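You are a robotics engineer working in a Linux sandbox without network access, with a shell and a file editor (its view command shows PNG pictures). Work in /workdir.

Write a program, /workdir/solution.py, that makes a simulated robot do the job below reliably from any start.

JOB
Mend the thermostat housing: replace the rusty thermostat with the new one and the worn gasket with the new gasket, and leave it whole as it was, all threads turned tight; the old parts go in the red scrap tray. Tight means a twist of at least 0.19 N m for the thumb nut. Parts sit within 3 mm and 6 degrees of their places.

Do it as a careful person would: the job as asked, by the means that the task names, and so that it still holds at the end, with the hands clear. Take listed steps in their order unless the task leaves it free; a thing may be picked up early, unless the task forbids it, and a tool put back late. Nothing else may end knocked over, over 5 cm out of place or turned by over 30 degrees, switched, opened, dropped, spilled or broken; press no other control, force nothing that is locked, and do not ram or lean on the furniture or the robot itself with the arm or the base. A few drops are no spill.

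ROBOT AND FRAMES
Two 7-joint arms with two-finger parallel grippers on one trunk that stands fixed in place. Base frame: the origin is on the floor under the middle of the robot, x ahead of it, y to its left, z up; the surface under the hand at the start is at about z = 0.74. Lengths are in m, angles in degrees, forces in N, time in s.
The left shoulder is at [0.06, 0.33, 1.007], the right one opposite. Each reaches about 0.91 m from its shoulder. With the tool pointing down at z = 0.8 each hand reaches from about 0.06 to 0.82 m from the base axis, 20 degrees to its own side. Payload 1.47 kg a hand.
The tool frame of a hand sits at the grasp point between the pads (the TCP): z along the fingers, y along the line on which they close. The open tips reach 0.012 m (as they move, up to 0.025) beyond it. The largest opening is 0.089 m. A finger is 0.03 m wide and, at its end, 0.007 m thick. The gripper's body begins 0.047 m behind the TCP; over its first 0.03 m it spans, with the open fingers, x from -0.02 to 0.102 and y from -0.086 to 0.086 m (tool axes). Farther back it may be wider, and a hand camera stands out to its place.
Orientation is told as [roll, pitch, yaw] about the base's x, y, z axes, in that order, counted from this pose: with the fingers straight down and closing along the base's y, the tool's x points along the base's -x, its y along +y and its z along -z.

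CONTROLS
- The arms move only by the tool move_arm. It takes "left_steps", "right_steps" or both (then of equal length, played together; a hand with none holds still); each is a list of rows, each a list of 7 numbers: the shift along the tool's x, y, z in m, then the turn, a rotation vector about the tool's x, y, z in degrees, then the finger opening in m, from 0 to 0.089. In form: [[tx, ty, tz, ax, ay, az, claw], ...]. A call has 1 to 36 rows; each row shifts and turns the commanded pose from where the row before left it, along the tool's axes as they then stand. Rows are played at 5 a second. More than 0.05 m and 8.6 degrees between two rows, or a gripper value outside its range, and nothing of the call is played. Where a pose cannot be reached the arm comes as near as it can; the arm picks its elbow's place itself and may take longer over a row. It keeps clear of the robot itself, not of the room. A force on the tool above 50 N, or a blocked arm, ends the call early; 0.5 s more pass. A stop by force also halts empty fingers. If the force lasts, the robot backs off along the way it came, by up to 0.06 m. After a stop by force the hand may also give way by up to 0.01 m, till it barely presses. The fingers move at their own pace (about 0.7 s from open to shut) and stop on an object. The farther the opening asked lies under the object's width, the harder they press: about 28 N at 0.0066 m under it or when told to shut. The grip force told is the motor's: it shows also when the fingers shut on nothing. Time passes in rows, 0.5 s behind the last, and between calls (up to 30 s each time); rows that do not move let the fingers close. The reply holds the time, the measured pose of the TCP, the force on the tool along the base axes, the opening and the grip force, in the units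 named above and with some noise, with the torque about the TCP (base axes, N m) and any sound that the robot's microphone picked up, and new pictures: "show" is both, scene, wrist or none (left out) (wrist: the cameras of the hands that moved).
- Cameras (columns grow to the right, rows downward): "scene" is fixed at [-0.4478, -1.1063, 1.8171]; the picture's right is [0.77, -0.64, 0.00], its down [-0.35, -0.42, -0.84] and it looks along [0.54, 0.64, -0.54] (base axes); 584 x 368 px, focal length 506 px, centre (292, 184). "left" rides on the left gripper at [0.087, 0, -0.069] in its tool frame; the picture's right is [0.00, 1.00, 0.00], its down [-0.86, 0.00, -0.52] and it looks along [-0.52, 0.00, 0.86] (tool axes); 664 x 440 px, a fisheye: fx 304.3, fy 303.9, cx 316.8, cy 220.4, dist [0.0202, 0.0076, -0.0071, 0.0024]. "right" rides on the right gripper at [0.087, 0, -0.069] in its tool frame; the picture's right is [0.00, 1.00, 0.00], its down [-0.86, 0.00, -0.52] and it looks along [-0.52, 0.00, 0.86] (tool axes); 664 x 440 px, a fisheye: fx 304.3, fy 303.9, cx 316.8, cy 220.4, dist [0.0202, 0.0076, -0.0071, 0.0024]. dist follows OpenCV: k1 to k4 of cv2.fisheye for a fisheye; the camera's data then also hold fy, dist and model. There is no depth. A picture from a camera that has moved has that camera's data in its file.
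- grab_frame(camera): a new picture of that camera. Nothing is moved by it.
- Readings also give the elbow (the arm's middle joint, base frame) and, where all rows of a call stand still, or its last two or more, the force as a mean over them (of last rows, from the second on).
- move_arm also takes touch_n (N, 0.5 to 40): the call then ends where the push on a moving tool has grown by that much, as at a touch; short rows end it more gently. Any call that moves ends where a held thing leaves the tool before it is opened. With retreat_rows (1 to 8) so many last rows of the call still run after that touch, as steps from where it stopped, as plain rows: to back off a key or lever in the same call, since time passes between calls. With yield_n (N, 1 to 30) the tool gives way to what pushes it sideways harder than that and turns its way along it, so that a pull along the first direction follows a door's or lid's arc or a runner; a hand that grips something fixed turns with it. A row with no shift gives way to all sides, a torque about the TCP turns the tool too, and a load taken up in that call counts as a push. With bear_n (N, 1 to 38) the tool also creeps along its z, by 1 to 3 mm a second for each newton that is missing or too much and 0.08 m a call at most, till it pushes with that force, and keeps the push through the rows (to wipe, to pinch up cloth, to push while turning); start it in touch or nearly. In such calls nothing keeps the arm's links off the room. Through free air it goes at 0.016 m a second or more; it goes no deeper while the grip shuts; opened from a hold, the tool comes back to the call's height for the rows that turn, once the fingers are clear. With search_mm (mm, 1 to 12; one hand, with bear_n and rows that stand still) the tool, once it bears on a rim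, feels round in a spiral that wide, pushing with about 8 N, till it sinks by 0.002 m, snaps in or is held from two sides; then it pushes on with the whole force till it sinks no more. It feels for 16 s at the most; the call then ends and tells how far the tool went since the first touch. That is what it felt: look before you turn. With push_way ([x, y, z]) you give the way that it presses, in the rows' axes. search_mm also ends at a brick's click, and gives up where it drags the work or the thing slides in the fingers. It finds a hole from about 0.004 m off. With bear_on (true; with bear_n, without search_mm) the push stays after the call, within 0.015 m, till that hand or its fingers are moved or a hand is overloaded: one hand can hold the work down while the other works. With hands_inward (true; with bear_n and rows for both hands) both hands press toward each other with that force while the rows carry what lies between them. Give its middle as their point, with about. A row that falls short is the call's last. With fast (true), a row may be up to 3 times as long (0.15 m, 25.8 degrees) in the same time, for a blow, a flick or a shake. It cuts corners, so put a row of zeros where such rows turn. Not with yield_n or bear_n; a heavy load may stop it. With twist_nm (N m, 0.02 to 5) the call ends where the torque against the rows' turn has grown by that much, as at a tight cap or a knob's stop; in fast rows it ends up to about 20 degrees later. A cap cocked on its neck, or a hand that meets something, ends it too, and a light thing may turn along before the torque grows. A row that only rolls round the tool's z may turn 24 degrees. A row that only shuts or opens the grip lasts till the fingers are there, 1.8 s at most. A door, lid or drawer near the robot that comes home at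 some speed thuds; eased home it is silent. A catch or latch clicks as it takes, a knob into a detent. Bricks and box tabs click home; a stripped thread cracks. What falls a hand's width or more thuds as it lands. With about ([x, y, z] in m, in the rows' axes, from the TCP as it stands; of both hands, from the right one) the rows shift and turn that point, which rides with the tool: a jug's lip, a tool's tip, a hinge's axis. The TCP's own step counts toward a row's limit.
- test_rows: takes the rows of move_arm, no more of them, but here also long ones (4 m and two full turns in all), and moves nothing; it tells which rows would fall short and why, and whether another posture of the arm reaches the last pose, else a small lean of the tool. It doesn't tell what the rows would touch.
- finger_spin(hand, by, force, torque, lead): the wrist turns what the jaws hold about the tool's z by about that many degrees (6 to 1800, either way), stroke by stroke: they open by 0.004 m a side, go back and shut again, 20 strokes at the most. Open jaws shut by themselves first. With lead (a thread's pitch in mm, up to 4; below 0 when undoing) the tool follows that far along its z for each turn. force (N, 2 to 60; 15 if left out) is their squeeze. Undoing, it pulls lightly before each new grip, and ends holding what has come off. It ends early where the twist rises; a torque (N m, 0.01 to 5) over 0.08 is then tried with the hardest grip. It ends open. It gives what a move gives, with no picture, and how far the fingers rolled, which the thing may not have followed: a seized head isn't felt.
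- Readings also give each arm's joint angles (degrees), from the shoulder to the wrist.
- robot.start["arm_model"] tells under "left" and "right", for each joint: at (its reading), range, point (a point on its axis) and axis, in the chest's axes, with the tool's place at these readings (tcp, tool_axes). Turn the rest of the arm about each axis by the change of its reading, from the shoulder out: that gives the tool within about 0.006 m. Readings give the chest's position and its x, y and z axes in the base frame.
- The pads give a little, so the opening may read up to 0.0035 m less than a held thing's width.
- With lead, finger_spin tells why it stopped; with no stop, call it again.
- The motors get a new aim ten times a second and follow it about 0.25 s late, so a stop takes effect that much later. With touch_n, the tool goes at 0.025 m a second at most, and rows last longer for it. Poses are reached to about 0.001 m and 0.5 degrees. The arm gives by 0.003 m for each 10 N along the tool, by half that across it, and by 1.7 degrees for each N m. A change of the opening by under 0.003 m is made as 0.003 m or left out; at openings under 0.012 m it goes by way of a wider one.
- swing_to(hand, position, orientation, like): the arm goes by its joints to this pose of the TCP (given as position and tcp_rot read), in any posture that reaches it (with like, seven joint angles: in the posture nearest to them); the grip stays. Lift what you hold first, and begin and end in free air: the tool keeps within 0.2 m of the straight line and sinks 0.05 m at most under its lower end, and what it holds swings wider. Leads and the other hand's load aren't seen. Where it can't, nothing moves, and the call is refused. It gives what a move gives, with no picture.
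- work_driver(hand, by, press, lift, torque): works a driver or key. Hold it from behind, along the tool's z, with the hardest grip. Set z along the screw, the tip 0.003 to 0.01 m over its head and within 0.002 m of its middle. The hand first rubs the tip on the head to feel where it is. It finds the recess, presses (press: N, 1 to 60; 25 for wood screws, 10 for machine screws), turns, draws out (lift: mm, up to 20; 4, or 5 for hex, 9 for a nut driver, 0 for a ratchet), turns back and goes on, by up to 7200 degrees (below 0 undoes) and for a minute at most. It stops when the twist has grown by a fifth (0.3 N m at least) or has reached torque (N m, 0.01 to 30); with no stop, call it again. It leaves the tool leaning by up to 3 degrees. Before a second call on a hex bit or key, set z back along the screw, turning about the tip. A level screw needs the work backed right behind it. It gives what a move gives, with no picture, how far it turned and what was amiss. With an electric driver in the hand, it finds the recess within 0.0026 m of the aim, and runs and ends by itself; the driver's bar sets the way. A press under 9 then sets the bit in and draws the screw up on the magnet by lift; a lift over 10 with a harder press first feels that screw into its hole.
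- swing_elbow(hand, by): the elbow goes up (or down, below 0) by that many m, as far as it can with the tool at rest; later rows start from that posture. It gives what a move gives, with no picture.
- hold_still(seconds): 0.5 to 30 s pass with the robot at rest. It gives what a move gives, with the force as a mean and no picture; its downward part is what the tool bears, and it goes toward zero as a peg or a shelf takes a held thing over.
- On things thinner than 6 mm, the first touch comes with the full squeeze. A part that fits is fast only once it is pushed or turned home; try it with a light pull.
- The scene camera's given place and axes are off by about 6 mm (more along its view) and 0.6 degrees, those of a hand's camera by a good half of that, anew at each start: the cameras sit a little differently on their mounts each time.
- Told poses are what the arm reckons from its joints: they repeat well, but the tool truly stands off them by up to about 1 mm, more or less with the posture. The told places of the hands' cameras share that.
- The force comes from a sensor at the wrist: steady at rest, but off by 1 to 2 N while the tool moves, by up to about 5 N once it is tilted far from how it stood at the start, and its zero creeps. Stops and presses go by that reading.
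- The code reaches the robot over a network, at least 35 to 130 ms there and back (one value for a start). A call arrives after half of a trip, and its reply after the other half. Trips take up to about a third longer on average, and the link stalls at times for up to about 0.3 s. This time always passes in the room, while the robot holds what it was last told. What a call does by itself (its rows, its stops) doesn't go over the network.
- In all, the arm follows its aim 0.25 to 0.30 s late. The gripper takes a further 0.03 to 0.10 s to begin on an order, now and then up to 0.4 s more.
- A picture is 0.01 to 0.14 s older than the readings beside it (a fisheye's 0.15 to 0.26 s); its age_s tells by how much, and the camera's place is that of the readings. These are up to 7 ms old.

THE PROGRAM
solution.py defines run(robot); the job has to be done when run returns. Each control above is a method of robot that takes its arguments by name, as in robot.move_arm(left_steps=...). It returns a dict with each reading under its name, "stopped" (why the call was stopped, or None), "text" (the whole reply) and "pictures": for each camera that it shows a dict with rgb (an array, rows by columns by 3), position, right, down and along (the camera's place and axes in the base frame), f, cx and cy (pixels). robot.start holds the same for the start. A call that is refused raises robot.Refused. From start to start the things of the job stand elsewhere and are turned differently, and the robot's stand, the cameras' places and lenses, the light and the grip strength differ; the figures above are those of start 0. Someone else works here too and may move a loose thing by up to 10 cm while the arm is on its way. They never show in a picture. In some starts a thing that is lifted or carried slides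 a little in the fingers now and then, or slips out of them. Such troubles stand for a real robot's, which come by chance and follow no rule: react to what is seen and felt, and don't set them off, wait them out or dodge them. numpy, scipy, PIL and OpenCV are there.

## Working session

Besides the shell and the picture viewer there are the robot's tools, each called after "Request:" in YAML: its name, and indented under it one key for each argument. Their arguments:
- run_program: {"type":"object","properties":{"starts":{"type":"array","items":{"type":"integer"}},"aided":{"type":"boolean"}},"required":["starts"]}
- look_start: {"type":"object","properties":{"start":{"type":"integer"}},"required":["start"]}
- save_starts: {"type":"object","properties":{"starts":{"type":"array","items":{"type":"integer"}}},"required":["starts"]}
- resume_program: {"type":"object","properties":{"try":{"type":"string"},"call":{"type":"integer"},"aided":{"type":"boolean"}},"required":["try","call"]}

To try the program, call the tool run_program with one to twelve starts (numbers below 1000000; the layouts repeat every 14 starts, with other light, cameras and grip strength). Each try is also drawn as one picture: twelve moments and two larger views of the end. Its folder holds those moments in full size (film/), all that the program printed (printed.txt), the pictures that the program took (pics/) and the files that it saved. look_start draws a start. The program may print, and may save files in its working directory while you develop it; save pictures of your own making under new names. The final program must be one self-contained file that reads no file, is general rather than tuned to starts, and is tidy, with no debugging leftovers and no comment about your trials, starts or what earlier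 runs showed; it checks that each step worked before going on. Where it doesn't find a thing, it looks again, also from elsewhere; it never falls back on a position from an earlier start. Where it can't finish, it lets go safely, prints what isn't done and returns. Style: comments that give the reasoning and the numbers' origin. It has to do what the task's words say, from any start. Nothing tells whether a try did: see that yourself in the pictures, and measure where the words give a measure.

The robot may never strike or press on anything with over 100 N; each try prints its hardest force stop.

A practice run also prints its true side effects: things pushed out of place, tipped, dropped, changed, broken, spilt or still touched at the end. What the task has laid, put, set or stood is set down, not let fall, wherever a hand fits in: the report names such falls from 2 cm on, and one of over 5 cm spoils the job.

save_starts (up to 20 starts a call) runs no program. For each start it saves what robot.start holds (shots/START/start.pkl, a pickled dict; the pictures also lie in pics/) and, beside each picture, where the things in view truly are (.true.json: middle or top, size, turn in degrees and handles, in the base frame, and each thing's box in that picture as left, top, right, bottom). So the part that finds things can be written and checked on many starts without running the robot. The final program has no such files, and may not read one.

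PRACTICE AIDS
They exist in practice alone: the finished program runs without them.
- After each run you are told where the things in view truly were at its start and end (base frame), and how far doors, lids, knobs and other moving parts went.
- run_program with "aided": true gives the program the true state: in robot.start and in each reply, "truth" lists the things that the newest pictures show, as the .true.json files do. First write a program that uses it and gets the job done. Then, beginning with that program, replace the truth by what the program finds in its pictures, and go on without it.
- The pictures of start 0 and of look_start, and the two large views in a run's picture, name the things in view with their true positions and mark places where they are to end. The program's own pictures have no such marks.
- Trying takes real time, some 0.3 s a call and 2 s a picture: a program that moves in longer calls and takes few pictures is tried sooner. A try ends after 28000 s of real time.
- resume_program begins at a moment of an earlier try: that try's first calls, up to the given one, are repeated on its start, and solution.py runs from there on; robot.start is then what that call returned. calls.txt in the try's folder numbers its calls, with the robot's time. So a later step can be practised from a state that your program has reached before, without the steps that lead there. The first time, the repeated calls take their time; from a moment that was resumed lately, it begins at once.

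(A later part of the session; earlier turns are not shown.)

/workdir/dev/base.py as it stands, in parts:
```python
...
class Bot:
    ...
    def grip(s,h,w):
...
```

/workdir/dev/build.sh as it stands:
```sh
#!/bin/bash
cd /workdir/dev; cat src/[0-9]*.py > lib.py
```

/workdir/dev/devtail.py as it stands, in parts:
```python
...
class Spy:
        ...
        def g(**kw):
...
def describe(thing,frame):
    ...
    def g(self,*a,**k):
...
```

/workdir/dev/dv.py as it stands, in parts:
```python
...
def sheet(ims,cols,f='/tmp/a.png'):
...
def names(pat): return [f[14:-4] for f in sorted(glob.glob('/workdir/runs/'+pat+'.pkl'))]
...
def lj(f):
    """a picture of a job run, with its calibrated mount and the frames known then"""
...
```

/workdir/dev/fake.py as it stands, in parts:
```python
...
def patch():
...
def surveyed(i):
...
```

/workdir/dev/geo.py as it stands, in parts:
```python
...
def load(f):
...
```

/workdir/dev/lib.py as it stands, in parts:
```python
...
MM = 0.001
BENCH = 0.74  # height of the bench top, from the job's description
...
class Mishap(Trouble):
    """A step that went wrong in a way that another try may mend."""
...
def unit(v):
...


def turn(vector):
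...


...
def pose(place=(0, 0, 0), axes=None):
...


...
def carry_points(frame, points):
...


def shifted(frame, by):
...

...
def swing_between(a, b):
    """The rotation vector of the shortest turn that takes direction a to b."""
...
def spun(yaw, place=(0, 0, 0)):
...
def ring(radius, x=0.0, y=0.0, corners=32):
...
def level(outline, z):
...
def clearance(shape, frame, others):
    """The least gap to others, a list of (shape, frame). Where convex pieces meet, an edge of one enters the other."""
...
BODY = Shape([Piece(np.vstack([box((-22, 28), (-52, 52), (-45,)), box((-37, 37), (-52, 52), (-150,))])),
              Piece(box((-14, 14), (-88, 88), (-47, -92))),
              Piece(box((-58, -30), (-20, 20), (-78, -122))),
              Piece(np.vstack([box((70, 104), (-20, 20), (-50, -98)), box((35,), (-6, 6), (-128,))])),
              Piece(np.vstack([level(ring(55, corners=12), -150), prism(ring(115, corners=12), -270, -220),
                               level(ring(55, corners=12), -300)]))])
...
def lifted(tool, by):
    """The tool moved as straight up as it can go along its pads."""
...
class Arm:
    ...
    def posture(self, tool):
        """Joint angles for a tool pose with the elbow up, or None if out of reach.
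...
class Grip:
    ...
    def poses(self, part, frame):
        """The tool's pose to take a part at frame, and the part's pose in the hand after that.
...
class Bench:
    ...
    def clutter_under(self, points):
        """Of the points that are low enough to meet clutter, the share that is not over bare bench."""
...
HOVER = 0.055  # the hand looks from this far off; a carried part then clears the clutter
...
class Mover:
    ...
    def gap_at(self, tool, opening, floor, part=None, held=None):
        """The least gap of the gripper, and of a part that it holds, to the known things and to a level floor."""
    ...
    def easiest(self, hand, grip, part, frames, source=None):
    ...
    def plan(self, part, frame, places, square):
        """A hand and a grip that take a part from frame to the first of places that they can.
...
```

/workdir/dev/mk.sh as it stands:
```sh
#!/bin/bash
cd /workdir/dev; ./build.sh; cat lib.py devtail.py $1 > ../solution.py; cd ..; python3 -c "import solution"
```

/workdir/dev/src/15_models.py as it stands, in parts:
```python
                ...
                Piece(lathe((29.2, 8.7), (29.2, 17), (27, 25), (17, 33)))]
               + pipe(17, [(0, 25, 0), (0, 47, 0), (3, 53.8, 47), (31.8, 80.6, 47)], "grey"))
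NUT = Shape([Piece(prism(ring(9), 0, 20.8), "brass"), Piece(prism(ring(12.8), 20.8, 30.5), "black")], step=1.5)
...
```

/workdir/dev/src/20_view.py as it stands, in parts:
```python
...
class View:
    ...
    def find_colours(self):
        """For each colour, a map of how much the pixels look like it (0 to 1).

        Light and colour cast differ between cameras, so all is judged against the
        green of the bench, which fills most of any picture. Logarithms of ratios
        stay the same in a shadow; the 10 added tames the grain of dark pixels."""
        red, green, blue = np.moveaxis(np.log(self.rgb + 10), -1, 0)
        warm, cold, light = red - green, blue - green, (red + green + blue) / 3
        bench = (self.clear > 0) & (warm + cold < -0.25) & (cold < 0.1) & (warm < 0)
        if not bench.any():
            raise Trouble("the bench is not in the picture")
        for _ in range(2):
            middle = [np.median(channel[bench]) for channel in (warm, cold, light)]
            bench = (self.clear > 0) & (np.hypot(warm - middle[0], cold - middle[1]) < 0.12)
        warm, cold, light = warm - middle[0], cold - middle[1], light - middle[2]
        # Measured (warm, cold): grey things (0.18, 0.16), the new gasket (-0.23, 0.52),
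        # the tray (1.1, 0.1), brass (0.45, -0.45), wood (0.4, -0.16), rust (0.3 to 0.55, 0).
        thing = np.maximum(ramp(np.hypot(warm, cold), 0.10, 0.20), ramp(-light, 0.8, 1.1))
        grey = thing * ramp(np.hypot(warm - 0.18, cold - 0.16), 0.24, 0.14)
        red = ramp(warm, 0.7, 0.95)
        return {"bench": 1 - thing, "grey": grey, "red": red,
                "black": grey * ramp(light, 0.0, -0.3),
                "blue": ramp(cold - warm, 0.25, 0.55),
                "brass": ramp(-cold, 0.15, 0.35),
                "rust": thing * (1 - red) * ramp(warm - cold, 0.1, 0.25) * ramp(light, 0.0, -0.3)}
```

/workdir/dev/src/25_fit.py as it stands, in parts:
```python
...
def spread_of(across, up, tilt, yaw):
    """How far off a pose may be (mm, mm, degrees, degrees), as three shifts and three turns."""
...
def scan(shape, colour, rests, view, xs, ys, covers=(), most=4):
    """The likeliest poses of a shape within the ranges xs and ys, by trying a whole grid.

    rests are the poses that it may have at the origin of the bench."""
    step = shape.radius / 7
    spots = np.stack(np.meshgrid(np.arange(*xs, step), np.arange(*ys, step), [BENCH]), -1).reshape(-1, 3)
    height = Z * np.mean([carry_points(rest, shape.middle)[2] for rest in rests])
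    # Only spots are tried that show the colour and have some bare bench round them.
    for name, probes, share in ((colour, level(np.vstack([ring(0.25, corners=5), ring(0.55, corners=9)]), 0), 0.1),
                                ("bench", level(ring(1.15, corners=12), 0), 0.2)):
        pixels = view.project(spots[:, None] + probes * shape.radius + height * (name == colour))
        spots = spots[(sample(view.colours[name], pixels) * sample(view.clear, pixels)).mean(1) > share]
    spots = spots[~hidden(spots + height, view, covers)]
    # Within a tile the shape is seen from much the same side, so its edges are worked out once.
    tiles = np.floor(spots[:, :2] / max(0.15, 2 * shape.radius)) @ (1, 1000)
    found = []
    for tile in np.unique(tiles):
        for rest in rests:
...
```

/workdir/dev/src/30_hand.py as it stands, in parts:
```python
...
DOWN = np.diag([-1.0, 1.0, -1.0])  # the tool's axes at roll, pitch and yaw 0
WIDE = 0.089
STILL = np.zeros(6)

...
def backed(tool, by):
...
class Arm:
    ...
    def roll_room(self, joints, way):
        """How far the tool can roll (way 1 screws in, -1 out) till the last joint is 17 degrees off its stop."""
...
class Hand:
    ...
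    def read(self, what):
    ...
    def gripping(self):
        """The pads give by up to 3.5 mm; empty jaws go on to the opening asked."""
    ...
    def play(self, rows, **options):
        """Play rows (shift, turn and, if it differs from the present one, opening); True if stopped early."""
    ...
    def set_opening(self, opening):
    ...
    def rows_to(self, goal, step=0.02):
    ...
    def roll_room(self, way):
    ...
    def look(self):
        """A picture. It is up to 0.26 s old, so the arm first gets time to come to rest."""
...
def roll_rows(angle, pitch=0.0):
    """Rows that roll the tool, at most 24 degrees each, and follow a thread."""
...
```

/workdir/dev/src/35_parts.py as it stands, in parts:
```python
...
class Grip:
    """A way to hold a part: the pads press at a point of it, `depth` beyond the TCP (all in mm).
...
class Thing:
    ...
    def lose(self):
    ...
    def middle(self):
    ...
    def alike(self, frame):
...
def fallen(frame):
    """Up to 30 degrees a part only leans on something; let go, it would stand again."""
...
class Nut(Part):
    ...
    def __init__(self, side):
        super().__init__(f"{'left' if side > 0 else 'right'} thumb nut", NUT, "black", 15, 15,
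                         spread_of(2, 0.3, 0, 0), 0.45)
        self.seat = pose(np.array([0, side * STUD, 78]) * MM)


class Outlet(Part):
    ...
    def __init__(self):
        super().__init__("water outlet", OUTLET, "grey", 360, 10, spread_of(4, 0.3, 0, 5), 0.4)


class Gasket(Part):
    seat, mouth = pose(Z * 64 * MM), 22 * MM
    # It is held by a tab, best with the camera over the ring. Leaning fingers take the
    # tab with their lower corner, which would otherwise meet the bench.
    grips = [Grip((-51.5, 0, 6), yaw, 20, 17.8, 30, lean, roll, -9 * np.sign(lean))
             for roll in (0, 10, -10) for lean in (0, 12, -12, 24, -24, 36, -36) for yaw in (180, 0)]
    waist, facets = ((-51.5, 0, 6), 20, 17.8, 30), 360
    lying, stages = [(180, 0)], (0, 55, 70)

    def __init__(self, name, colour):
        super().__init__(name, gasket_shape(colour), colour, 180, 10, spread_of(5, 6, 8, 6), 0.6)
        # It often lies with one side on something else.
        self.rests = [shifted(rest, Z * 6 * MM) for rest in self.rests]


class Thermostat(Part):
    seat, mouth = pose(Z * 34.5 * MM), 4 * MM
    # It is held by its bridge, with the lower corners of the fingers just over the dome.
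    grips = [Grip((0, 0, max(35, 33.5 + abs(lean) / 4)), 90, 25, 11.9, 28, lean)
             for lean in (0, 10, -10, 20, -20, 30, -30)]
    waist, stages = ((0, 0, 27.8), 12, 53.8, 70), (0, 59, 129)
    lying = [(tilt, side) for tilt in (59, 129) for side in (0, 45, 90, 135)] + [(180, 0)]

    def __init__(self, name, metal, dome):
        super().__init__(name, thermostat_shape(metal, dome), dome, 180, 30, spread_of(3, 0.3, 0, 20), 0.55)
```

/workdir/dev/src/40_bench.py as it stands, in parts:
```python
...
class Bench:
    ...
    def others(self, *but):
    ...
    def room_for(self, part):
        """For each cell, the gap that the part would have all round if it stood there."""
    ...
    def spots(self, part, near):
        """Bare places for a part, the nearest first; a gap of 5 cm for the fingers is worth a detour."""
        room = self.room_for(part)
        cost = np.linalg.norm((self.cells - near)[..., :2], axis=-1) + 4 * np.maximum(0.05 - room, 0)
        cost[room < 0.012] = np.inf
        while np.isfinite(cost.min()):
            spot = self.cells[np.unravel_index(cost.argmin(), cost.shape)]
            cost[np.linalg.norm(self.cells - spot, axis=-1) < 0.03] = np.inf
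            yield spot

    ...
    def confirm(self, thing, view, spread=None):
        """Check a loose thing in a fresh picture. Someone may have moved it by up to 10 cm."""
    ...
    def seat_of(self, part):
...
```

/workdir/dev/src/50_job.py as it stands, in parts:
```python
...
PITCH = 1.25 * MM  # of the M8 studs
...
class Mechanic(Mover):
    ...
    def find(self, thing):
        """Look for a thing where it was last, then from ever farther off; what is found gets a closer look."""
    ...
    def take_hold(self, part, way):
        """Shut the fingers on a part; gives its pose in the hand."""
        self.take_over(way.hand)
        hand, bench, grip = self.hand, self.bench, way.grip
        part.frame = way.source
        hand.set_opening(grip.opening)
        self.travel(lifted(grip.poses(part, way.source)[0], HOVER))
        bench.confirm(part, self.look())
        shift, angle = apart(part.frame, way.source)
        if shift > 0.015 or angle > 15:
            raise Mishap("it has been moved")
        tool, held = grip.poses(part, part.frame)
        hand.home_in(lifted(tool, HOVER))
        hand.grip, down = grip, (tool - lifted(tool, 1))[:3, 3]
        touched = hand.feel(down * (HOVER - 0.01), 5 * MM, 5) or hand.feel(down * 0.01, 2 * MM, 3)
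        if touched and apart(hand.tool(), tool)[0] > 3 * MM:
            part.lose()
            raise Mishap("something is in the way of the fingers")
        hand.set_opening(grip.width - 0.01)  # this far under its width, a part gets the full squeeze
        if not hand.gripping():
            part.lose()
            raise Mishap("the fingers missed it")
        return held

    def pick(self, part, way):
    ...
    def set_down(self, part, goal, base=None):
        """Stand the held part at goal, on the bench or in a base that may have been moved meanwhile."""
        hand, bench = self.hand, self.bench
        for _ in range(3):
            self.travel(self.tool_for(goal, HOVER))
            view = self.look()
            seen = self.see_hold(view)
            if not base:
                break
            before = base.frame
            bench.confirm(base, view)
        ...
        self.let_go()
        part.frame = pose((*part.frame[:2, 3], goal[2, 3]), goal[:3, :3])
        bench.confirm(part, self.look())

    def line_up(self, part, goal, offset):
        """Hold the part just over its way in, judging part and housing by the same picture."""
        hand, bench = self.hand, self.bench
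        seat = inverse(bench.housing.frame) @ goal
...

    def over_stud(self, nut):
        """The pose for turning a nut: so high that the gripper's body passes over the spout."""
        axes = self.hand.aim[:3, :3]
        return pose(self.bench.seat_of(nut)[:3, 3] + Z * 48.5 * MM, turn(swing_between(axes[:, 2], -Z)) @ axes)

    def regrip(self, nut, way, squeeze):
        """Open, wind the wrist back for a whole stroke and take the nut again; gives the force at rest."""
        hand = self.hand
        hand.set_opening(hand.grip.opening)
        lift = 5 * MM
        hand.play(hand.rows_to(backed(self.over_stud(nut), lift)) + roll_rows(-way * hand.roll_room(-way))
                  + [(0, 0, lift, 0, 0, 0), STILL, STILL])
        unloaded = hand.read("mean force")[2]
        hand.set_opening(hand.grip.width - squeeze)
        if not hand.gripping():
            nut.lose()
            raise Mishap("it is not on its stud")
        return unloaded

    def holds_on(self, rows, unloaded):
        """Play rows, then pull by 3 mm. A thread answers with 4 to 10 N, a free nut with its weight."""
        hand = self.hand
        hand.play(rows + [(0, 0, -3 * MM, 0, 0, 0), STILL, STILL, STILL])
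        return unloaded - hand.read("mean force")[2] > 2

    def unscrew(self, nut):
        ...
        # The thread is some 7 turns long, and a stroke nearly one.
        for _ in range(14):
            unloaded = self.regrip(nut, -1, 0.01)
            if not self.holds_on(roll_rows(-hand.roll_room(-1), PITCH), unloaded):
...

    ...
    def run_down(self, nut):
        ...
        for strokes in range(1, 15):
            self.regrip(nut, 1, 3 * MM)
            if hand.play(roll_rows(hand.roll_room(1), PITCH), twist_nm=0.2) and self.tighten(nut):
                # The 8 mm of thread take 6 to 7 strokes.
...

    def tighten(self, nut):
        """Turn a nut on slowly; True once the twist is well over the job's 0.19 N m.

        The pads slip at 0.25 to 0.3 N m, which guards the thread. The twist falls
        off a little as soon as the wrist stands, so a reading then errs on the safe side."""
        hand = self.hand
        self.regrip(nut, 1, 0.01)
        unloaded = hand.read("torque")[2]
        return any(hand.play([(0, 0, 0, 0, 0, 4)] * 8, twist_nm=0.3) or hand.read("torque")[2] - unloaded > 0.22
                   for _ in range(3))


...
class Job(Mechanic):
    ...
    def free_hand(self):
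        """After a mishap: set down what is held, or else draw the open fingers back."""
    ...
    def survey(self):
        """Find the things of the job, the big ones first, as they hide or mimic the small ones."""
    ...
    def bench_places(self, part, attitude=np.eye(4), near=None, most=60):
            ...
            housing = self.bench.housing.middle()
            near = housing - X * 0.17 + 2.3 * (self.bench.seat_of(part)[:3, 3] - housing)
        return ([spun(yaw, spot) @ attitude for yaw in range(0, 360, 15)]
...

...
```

```bash
cd /workdir/dev/src && python3 - <<'E'
def sub(f,a,b,n=1):
    s=open(f).read(); assert s.count(a)>=1,(f,a); assert n==0 or s.count(a)==n,(f,a,s.count(a)); open(f,'w').write(s.replace(a,b))
def between(f,a,b,new):
    s=open(f).read(); i=s.index(a); j=s.index(b,i) if b else len(s); open(f,'w').write(s[:i]+new+s[j:])
sub('15_models.py','(31.8, 80.6, 47)]','(34.5, 83, 47)]')
sub('20_view.py','''return {"bench": 1 - thing, "grey"''','''return {"bench": 1 - thing, "ground": np.maximum(1 - thing, red), "grey"''')
sub('25_fit.py','''("bench", level(ring(1.15''','''("ground", level(ring(1.15''')
sub('25_fit.py','some bare bench round them','some bare bench or tray round them')
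sub('35_parts.py','spread_of(2, 0.3, 0, 0), 0.45)','spread_of(2, 0.3, 0, 0), 0.58)')
sub('35_parts.py','spread_of(4, 0.3, 0, 5), 0.4)','spread_of(4, 0.3, 0, 5), 0.48)')
sub('40_bench.py','''        """Bare places for a part, the nearest first; a gap of 5 cm for the fingers is worth a detour."""
        room = self.room_for(part)
        cost = np.linalg.norm((self.cells - near)[..., :2], axis=-1) + 4 * np.maximum(0.05 - room, 0)
''','''        """Bare places for a part, the nearest first.

        A gap of 5 cm for the fingers is worth a detour, and so is keeping away from
        the front edge, over which a part that slips might roll."""
        room = self.room_for(part)
        cost = (np.linalg.norm((self.cells - near)[..., :2], axis=-1) + 4 * np.maximum(0.05 - room, 0)
                + 2 * np.maximum(self.housing.middle()[0] - 0.18 - self.cells[..., 0], 0))
''')
sub('50_job.py','near = housing - X * 0.17','near = housing - X * 0.14')
sub('50_job.py','''        part.frame = pose((*part.frame[:2, 3], goal[2, 3]), goal[:3, :3])
        bench.confirm(part, self.look())
''','''        part.frame = pose((*part.frame[:2, 3], goal[2, 3]), goal[:3, :3])
        if fallen(goal):
            part.lose()  # it may roll or tip over
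        else:
            bench.confirm(part, self.look())
''')
between('50_job.py','    def over_stud(','    def holds_on(','''    def over_stud(self, nut):
        """The pose for turning a nut, with the gripper's body high enough to pass over the spout.

        Upright, the finger links would all but brush the spout's end, so the hand leans 2 degrees away."""
        head = carry_points(self.bench.seat_of(nut), Z * 27 * MM)
        to_spout = unit((carry_points(self.bench.housing.frame, X * 0.035) - head) * (1, 1, 0))
        axes = self.hand.aim[:3, :3]
        return backed(pose(head, turn(swing_between(axes[:, 2], 0.035 * to_spout - Z)) @ axes), 22 * MM)

    def regrip(self, nut, way, opening):
        """Open, wind the wrist back for a whole stroke and take the nut again; gives the force at rest."""
        hand = self.hand
        hand.set_opening(hand.grip.opening)
        lift = 5 * MM
        hand.play(hand.rows_to(backed(self.over_stud(nut), lift)) + roll_rows(-way * hand.roll_room(-way))
                  + [(0, 0, lift, 0, 0, 0), STILL, STILL])
        unloaded = hand.read("mean force")[2]
        hand.set_opening(opening)
        if not hand.gripping():
            nut.lose()
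            raise Mishap("it is not on its stud")
        return unloaded

''')
sub('50_job.py','''        for _ in range(14):
            unloaded = self.regrip(nut, -1, 0.01)''','''        for strokes in range(14):
            unloaded = self.regrip(nut, -1, hand.grip.width - 0.01 if strokes else SHUT)''')
sub('50_job.py','''            self.regrip(nut, 1, 3 * MM)
            if hand.play(roll_rows(hand.roll_room(1), PITCH), twist_nm=0.2)''','''            self.regrip(nut, 1, hand.grip.width - 3 * MM)
            if hand.play(roll_rows(hand.roll_room(1), PITCH), twist_nm=0.16)''')
between('50_job.py','    def tighten(','''

# ----''','''    def tighten(self, nut):
        """Turn a nut on slowly with the hardest grip; True once the twist is over the job's 0.19 N m.

        It aims at 0.3 N m. Weak pads slip over the knurl before that; a second turn,
        from a fresh grip, then has to prove 0.21 N m."""
        for twist in (0.3, 0.21):
            self.regrip(nut, 1, SHUT)
            if self.hand.play([(0, 0, 0, 0, 0, 4)] * 16, twist_nm=twist):
                return True
        return False
''')
sub('30_hand.py','WIDE = 0.089\n','WIDE, SHUT = 0.089, 0.0\n')
E
cd ..; ./build.sh; cat > t30.py <<'E'
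from fake import *
which=sys.argv[1]; jobs={int(i):surveyed(int(i)) for i in sys.argv[2:]}; patch()
rng=np.random.default_rng(1)
for i,job in jobs.items():
    b=job.bench; part={'g':b.new_gasket,'t':b.new_thermostat}[which]; f0=part.frame.copy(); out=''
    for p in (*b.nuts,b.outlet,b.old_gasket,b.old_thermostat): p.frame=None
    if which=='g': f0=pose((*f0[:2,3],BENCH),turn(Z*np.degrees(np.arctan2(f0[1,0],f0[0,0]))))
    b.bare[:]=1
    far=unit((f0[:3,3]-min((h.arm.shoulder for h in job.hands),key=lambda s:np.linalg.norm(s-f0[:3,3])))*(1,1,0))
    for d in (0,0.05,0.1):
        for dy in (0,30,60,90,120,150):
            part.frame=shifted(f0,far*d)@spun(dy)
            if clearance(part.shape,part.frame,b.others(part))<0.005: out+='x'; continue
            ok=any(job.easiest(h,g,part,part.alike(part.frame)) is not None for g in part.grips for h in job.hands); out+='.' if ok else 'F'
        out+=' '
    print(i,f0[:2,3].round(2),'dist %.2f'%min(np.linalg.norm((h.arm.shoulder-f0[:3,3])[:2]) for h in job.hands),out)
E
python3 t30.py g 0 1 2 3 4 5 6 7 8 9 10 11 12 13 > /tmp/g.txt & python3 t30.py t 0 1 2 3 4 5 6 7 8 9 10 11 12 13 > /tmp/t.txt; wait; paste /tmp/g.txt /tmp/t.txt
```

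```text
0 [ 0.48 -0.34] dist 0.42 ...... ...... ...... 	0 [ 0.44 -0.06] dist 0.47 ...... ...... ...... 
1 [ 0.6  -0.45] dist 0.56 ...... ...... ...... 	1 [ 0.67 -0.27] dist 0.61 ...... ...... xxxxxx 
2 [ 0.66 -0.43] dist 0.61 ...... ...... ...... 	2 [ 0.47 -0.07] dist 0.48 ...... ...... ...... 
3 [ 0.34 -0.31] dist 0.29 ...... ...... ...... 	3 [ 0.65 -0.12] dist 0.62 ...... ...... ...... 
4 [ 0.63 -0.27] dist 0.57 ...... ...... ...... 	4 [0.48 0.09] dist 0.49 ...... xxxxxx ...... 
5 [ 0.6  -0.48] dist 0.56 ...... ...... ...... 	5 [ 0.61 -0.23] dist 0.56 ...... xx...x xxxxxx 
6 [ 0.68 -0.24] dist 0.63 ...... ...... ...... 	6 [0.46 0.06] dist 0.49 ...... ...... ...... 
7 [ 0.77 -0.25] dist 0.71 ...... ...... .F.... 	7 [0.5  0.04] dist 0.53 ...... ...... ...... 
8 [ 0.73 -0.36] dist 0.67 ...... ...... ..F... 	8 [ 0.41 -0.08] dist 0.43 ...... ...... ...... 
9 [ 0.54 -0.5 ] dist 0.51 ...... ...... ...... 	9 [ 0.48 -0.36] dist 0.43 ...... ...... ...... 
10 [ 0.74 -0.28] dist 0.68 ...... ...... ...... 	10 [0.8  0.01] dist 0.80 ...FF. FFFFFF FFFFFF 
11 [ 0.56 -0.4 ] dist 0.50 ...... ...... ...... 	11 [ 0.42 -0.1 ] dist 0.43 ...... ...... ...... 
12 [ 0.8  -0.24] dist 0.74 ...... .....F F...FF 	12 [0.45 0.01] dist 0.50 ...... ...... ...... 
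13 [ 0.61 -0.44] dist 0.56 ...... ...... ...... 	13 [ 0.5  -0.19] dist 0.46 ...... ...... ...... 
```

```bash
cd /workdir/dev/src && python3 - <<'E'
def sub(f,a,b,n=1):
    s=open(f).read(); assert s.count(a)>=1,(f,a); assert n==0 or s.count(a)==n,(f,a,s.count(a)); open(f,'w').write(s.replace(a,b))
sub('35_parts.py','''for yaw in (180, 0)]
''','''for yaw in (180, 0)]
    # Far off, with its tabs to the sides, a tab is taken the thin way, over the 3.6 mm thick ring.
    grips += [Grip((-51.4, 0, 5.2 + abs(lean) / 15), yaw, 25, 8.4, 22, lean, 0, -11 * np.sign(lean))
              for lean in (24, -24, 36, -36, 48, -48) for yaw in (90, 270)]
''')
sub('35_parts.py','''    waist, stages = ((0, 0, 27.8), 12, 53.8, 70), (0, 59, 129)
''','''    # Far off, it is taken by the rim of its disc, which lets the hand lean any way.
    grips += [Grip((0, 0, 27.8), yaw, 12, 53.8, 70, lean) for lean in (35, -35, 48, -48, 58, -58) for yaw in range(0, 180, 20)]
    waist, stages = ((0, 0, 27.8), 12, 53.8, 70), (0, 59, 129)
''')
sub('50_job.py','hand.set_opening(grip.width - 0.01)  # this far under its width, a part gets the full squeeze','hand.set_opening(max(grip.width - 0.01, SHUT))  # this far under its width, a part gets a firm squeeze')
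E
cd ..; ./build.sh; python3 t30.py g 7 8 10 12 > /tmp/g.txt & python3 t30.py t 10 > /tmp/t.txt; wait; cat /tmp/g.txt /tmp/t.txt
cat > e3.py <<'E'

def _run(robot):
    job=Job(robot); b=job.bench; job.survey(); g=b.new_gasket; allg=Gasket.grips
    def move(grips,spot,yaws):
        Gasket.grips=grips
        if g.frame is None: job.find(g)
        way=job.plan(g,g.frame,[[spun(y,(*spot,BENCH)) for y in yaws]],False)
        if not way: print('no way',spot); return
        try: job.pick(g,way); job.set_down(g,way.goal); print('moved',spot,describe(g,g.frame))
        except Mishap as m: print('mishap',m); job.free_hand()
    move(allg,(0.72,-0.36),(90,))
    thin=allg[42:]
    move(thin[:4],(0.78,-0.36),range(0,360,15))
    move(thin[4:8],(0.86,-0.36),range(0,360,15))
    move(thin[8:],(0.9,-0.36),range(0,360,15))
    move(allg,(0.6,-0.42),range(0,360,15))
E
./mk.sh e3.py
```

```text
7 [ 0.77 -0.25] dist 0.71 ...... ...... ...... 
8 [ 0.73 -0.36] dist 0.67 ...... ...... ...... 
10 [ 0.74 -0.28] dist 0.68 ...... ...... ...... 
12 [ 0.8  -0.24] dist 0.74 ...... ...... ...... 
10 [0.8  0.01] dist 0.80 ...... ...... FFFFFF 
```

Request:
run_program:
  starts: [110,106]
  aided: true

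```text
start 110: the program ran to its end; ended at 94 s after 44 calls; force stops 0; side effects: none; picture: runs/023_start110/film.png
truly, at the start (base frame, m): new thermostat middle [0.449, 0.012, 0.763], turned -144.0 degrees; new gasket middle [0.802, -0.242, 0.757], turned 39.0 degrees; water outlet middle [0.7, 0.17, 0.855], turned -90.0 degrees; thumb nut middle [0.695, 0.224, 0.834], turned -90.0 degrees; thumb nut middle [0.695, 0.116, 0.834], turned -90.0 degrees; worn gasket middle [0.695, 0.17, 0.81], turned -90.0 degrees; red scrap tray top [0.643, 0.434, 0.744], turned -104.0 degrees
truly, at the end (base frame, m): new thermostat middle [0.449, 0.012, 0.763], turned -144.0 degrees; new gasket middle [0.6, -0.42, 0.746], turned -30.0 degrees; water outlet middle [0.7, 0.17, 0.855], turned -90.0 degrees; thumb nut middle [0.695, 0.224, 0.834], turned -90.0 degrees; thumb nut middle [0.695, 0.116, 0.834], turned -90.0 degrees; worn gasket middle [0.695, 0.17, 0.81], turned -90.0 degrees; red scrap tray top [0.643, 0.434, 0.744], turned -104.0 degrees; belt pulley middle [0.567, -0.23, 0.749], turned -92.0 degrees; ribbed board middle [0.743, -0.203, 0.748], turned -73.0 degrees; drilled block middle [0.675, -0.04, 0.756], turned -90.0 degrees
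moved (0.72, -0.36) [ 720.2 -360.4  747.8] yaw 89.6 tilt 0.7 | truth-est [-0.2 -0.6 -1.8] yaw 90 tilt 0
no way (0.78, -0.36)
no way (0.86, -0.36)
no way (0.9, -0.36)
moved (0.6, -0.42) [ 600.4 -419.8  745.8] yaw -119.8 tilt 0.3 | truth-est [-0.4 -0.2  0.2] yaw 60 tilt 0

start 106: the program ran to its end; ended at 184 s after 99 calls; force stops 0; side effects: none; picture: runs/023_start106/film.png
truly, at the start (base frame, m): new thermostat middle [0.41, -0.083, 0.763], turned -2.0 degrees; new gasket middle [0.734, -0.363, 0.755], turned -59.0 degrees; water outlet middle [0.6, 0.07, 0.855], turned -90.0 degrees; thumb nut middle [0.595, 0.124, 0.834], turned -90.0 degrees; thumb nut middle [0.595, 0.016, 0.834], turned -90.0 degrees; worn gasket middle [0.595, 0.07, 0.81], turned -90.0 degrees; red scrap tray top [0.602, 0.318, 0.744], turned -77.0 degrees; drilled block middle [0.575, -0.14, 0.756], turned -90.0 degrees; belt pulley middle [0.467, -0.33, 0.749], turned -92.0 degrees
truly, at the end (base frame, m): new thermostat middle [0.41, -0.083, 0.763], turned -2.0 degrees; new gasket middle [0.601, -0.419, 0.746], turned -75.0 degrees; water outlet middle [0.6, 0.07, 0.855], turned -90.0 degrees; thumb nut middle [0.595, 0.124, 0.834], turned -90.0 degrees; thumb nut middle [0.595, 0.016, 0.834], turned -90.0 degrees; worn gasket middle [0.595, 0.07, 0.81], turned -90.0 degrees; red scrap tray top [0.602, 0.318, 0.744], turned -77.0 degrees; belt pulley middle [0.467, -0.33, 0.749], turned -92.0 degrees; ribbed board middle [0.698, -0.272, 0.748], turned -90.0 degrees; drilled block middle [0.575, -0.14, 0.756], turned -90.0 degrees
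moved (0.72, -0.36) [ 721.6 -360.5  753.7] yaw 89.9 tilt 9.4 | truth-est [0.4 0.5 1.3] yaw 90 tilt 9
moved (0.78, -0.36) [ 779.2 -359.7  744.7] yaw 105.6 tilt 0.2 | truth-est [ 0.8 -0.3  1.3] yaw 105 tilt 0
moved (0.86, -0.36) [ 860.  -360.5  745.1] yaw 105.1 tilt 0.3 | truth-est [0.  0.5 0.9] yaw 105 tilt 0
moved (0.9, -0.36) [ 900.3 -359.4  745.2] yaw 60.0 tilt 0.3 | truth-est [-0.3  0.4  0.8] yaw 60 tilt 0
moved (0.6, -0.42) [ 600.5 -420.4  745.2] yaw 15.1 tilt 0.3 | truth-est [0.5 1.4 0.8] yaw 15 tilt 0
```

```bash
cd /workdir/dev; cat > t31.py <<'E'
from fake import *
job=surveyed(12); b=job.bench; ns=names('023_start110/[0-9]*'); v=lj(ns[-3])
for t in b.things: t.frame=v.frames[t.name]
g=b.new_gasket; print(ns, describe if 0 else '', g.frame[:3,3], b.leaflet.frame[:3,3])
h=job.hands[1]
for k,grip in enumerate(Gasket.grips[42:46]):
    for f in g.alike(spun(89.6,(0.72,-0.36,0.742))):
        tool=grip.poses(g,f)[0]; body=carry_points(tool,BODY.wire)
        print(k,tool[:3,2].round(2),'%.3f'%(body[:,2].min()-BENCH),b.clutter_under(body),[None if (p:=h.arm.posture(t)) is None else p.round() for t in (tool,lifted(tool,HOVER))],'%.3f'%job.gap_at(tool,grip.opening,BENCH,g))
E
python3 t31.py; grep -E "^[A-Z]|fit" ../runs/023_start110/log.txt | cut -c1-150 | sed -n 1,30p
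```

```text
['023_start110/003l', '023_start110/005l', '023_start110/008r', '023_start110/010r', '023_start110/013r', '023_start110/022r', '023_start110/028r', '023_start110/030r', '023_start110/038r', '023_start110/044r']  [ 0.72  -0.36   0.742] [0.895 0.102 0.74 ]
0 [ 0.41 -0.   -0.91] 0.068 0 [None, array([ -7.,  33.,   0., 103.,   8.,  20., -14.])] 0.007
0 [-0.41  0.   -0.91] 0.068 0 [None, None] 0.007
1 [-0.41  0.   -0.91] 0.068 0 [None, None] 0.007
1 [ 0.41 -0.   -0.91] 0.068 0 [None, array([  2.,  33.,   0., 105.,  -3.,  19.,   5.])] 0.007
2 [-0.41  0.   -0.91] 0.039 0 [None, None] 0.007
2 [ 0.41 -0.   -0.91] 0.039 0 [None, array([ -21.,   36.,   25.,  103.,  -35.,   23., -153.])] 0.007
3 [ 0.41 -0.   -0.91] 0.039 0 [None, array([ -7.,  33.,   0., 103.,   8.,  20., 166.])] 0.007
3 [-0.41  0.   -0.91] 0.039 0 [None, None] 0.007
      fit leaflet q0.90 l0.68 s0.78 [987.8 116.3 873. ] yaw 8.6 tilt 0.0
      fit housing q0.58 l0.52 s0.55 [693.4 169.6 783. ] yaw -179.7 tilt 0.0 | truth-est [ 1.6  0.4 27. ] yaw 0 tilt 0
      fit scrap tray q0.82 l0.81 s0.81 [640.9 432.3 751.5] yaw 75.6 tilt 0.0
      fit new gasket q0.80 l0.81 s0.81 [ 802.5 -242.7  752.1] yaw 126.6 tilt 13.5 | truth-est [-0.5  0.7  4.9] yaw 129 tilt 13
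      fit new thermostat q0.62 l0.62 s0.62 [446.3  11.6 763.1] yaw 125.1 tilt 0.0 | truth-est [ 2.7  0.4 -0.1] yaw -54 tilt 0
PARK
      fit water outlet q0.57 l0.36 s0.45 [699.4 170.1 855.9] yaw -0.1 tilt 0.0 | truth-est [ 0.6 -0.1 -0.9] yaw 0 tilt 0
PICK new gasket ('right', 25, 'tool tilt 26', 'goal', array([ 720., -360.,  740.]), 'tilt 0')
PARK
      fit new gasket q0.29 l0.23 s0.26 [ 802.7 -242.1  752.8] yaw 127.3 tilt 13.5 | truth-est [-0.7  0.1  4.2] yaw 129 tilt 13
      fit new gasket q0.90 l0.36 s0.57 [ 802.2 -241.2  757.1] yaw 127.2 tilt 14.9 | truth-est [-0.2 -0.8 -0.1] yaw 129 tilt 13
SET_DOWN new gasket
      fit new gasket q0.81 l0.07 s0.23 [ 719.6 -359.   801.2] yaw 90.0 tilt 0.2 | truth-est [ 0.4 -1.  -0.2] yaw 90 tilt 3
      fit new gasket q0.81 l0.07 s0.23 [ 719.3 -358.8  801.1] yaw 90.2 tilt 0.8 | truth-est [ 0.7 -1.2 -0.1] yaw 90 tilt 3
      fit new gasket q0.81 l0.07 s0.23 [ 719.7 -359.   801.3] yaw 90.0 tilt 0.4 | truth-est [ 0.3 -1.  -0.3] yaw 90 tilt 3
      fit new gasket q0.79 l0.07 s0.23 [ 719.8 -358.7  801. ] yaw 90.1 tilt 0.9 | truth-est [ 0.2 -1.3  0. ] yaw 90 tilt 3
      fit new gasket q0.91 l0.38 s0.59 [ 720.2 -360.4  747.8] yaw 89.6 tilt 0.7 | truth-est [-0.2 -0.6 -1.8] yaw 90 tilt 0
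      fit new gasket q0.92 l0.38 s0.59 [ 720.3 -360.   746.7] yaw 89.6 tilt 2.2 | truth-est [-0.3 -1.  -0.7] yaw 90 tilt 0
PICK new gasket ('right', 0, 'tool tilt 1', 'goal', array([ 600., -420.,  740.]), 'tilt 0')
      fit new gasket q0.88 l0.97 s0.93 [ 720.3 -359.9  745.8] yaw -90.2 tilt 0.4 | truth-est [-0.3 -1.1  0.2] yaw 90 tilt 0
      fit new gasket q0.88 l0.97 s0.93 [ 720.3 -359.8  745.8] yaw -90.2 tilt 0.6 | truth-est [-0.3 -1.2  0.2] yaw 90 tilt 0
SET_DOWN new gasket
      fit new gasket q0.78 l0.98 s0.87 [ 600.  -420.7  800.7] yaw -119.8 tilt 0.8 | truth-est [ 0.  -0.3  0.3] yaw 60 tilt 1
      fit new gasket q0.83 l0.98 s0.90 [ 600.3 -420.9  800.6] yaw -119.6 tilt 1.3 | truth-est [-0.3 -0.1  0.4] yaw 60 tilt 1
      fit new gasket q0.89 l0.97 s0.93 [ 600.4 -419.8  745.8] yaw -119.8 tilt 0.3 | truth-est [-0.4 -0.2  0.2] yaw 60 tilt 0
      fit new gasket q0.91 l0.97 s0.94 [ 600.4 -419.8  745.8] yaw -119.8 tilt 0.4 | truth-est [-0.4 -0.2  0.2] yaw 60 tilt 0
END real 139 cpu 12
```

```bash
cd /workdir/dev; python3 - <<'E'
from dv import *
ims=[]
for n in('023_start110/010r','023_start110/022r','023_start110/028r'):
    v=lj(n); ims.append(v.picture['rgb']); ims.append((np.dstack([v.colours['grey'],v.colours['bench'],v.colours['blue']])*255).astype(np.uint8))
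sheet(ims,2)
s=pickle.load(open('/workdir/shots/0/start.pkl','rb')); print(s['arm_model']['left']['range'])
E
```

```text
[[-175.0, 175.0], [-116.0, 118.0], [-175.0, 175.0], [-3.0, 181.0], [-175.0, 175.0], [-95.0, 178.0], [-175.0, 175.0]]
```

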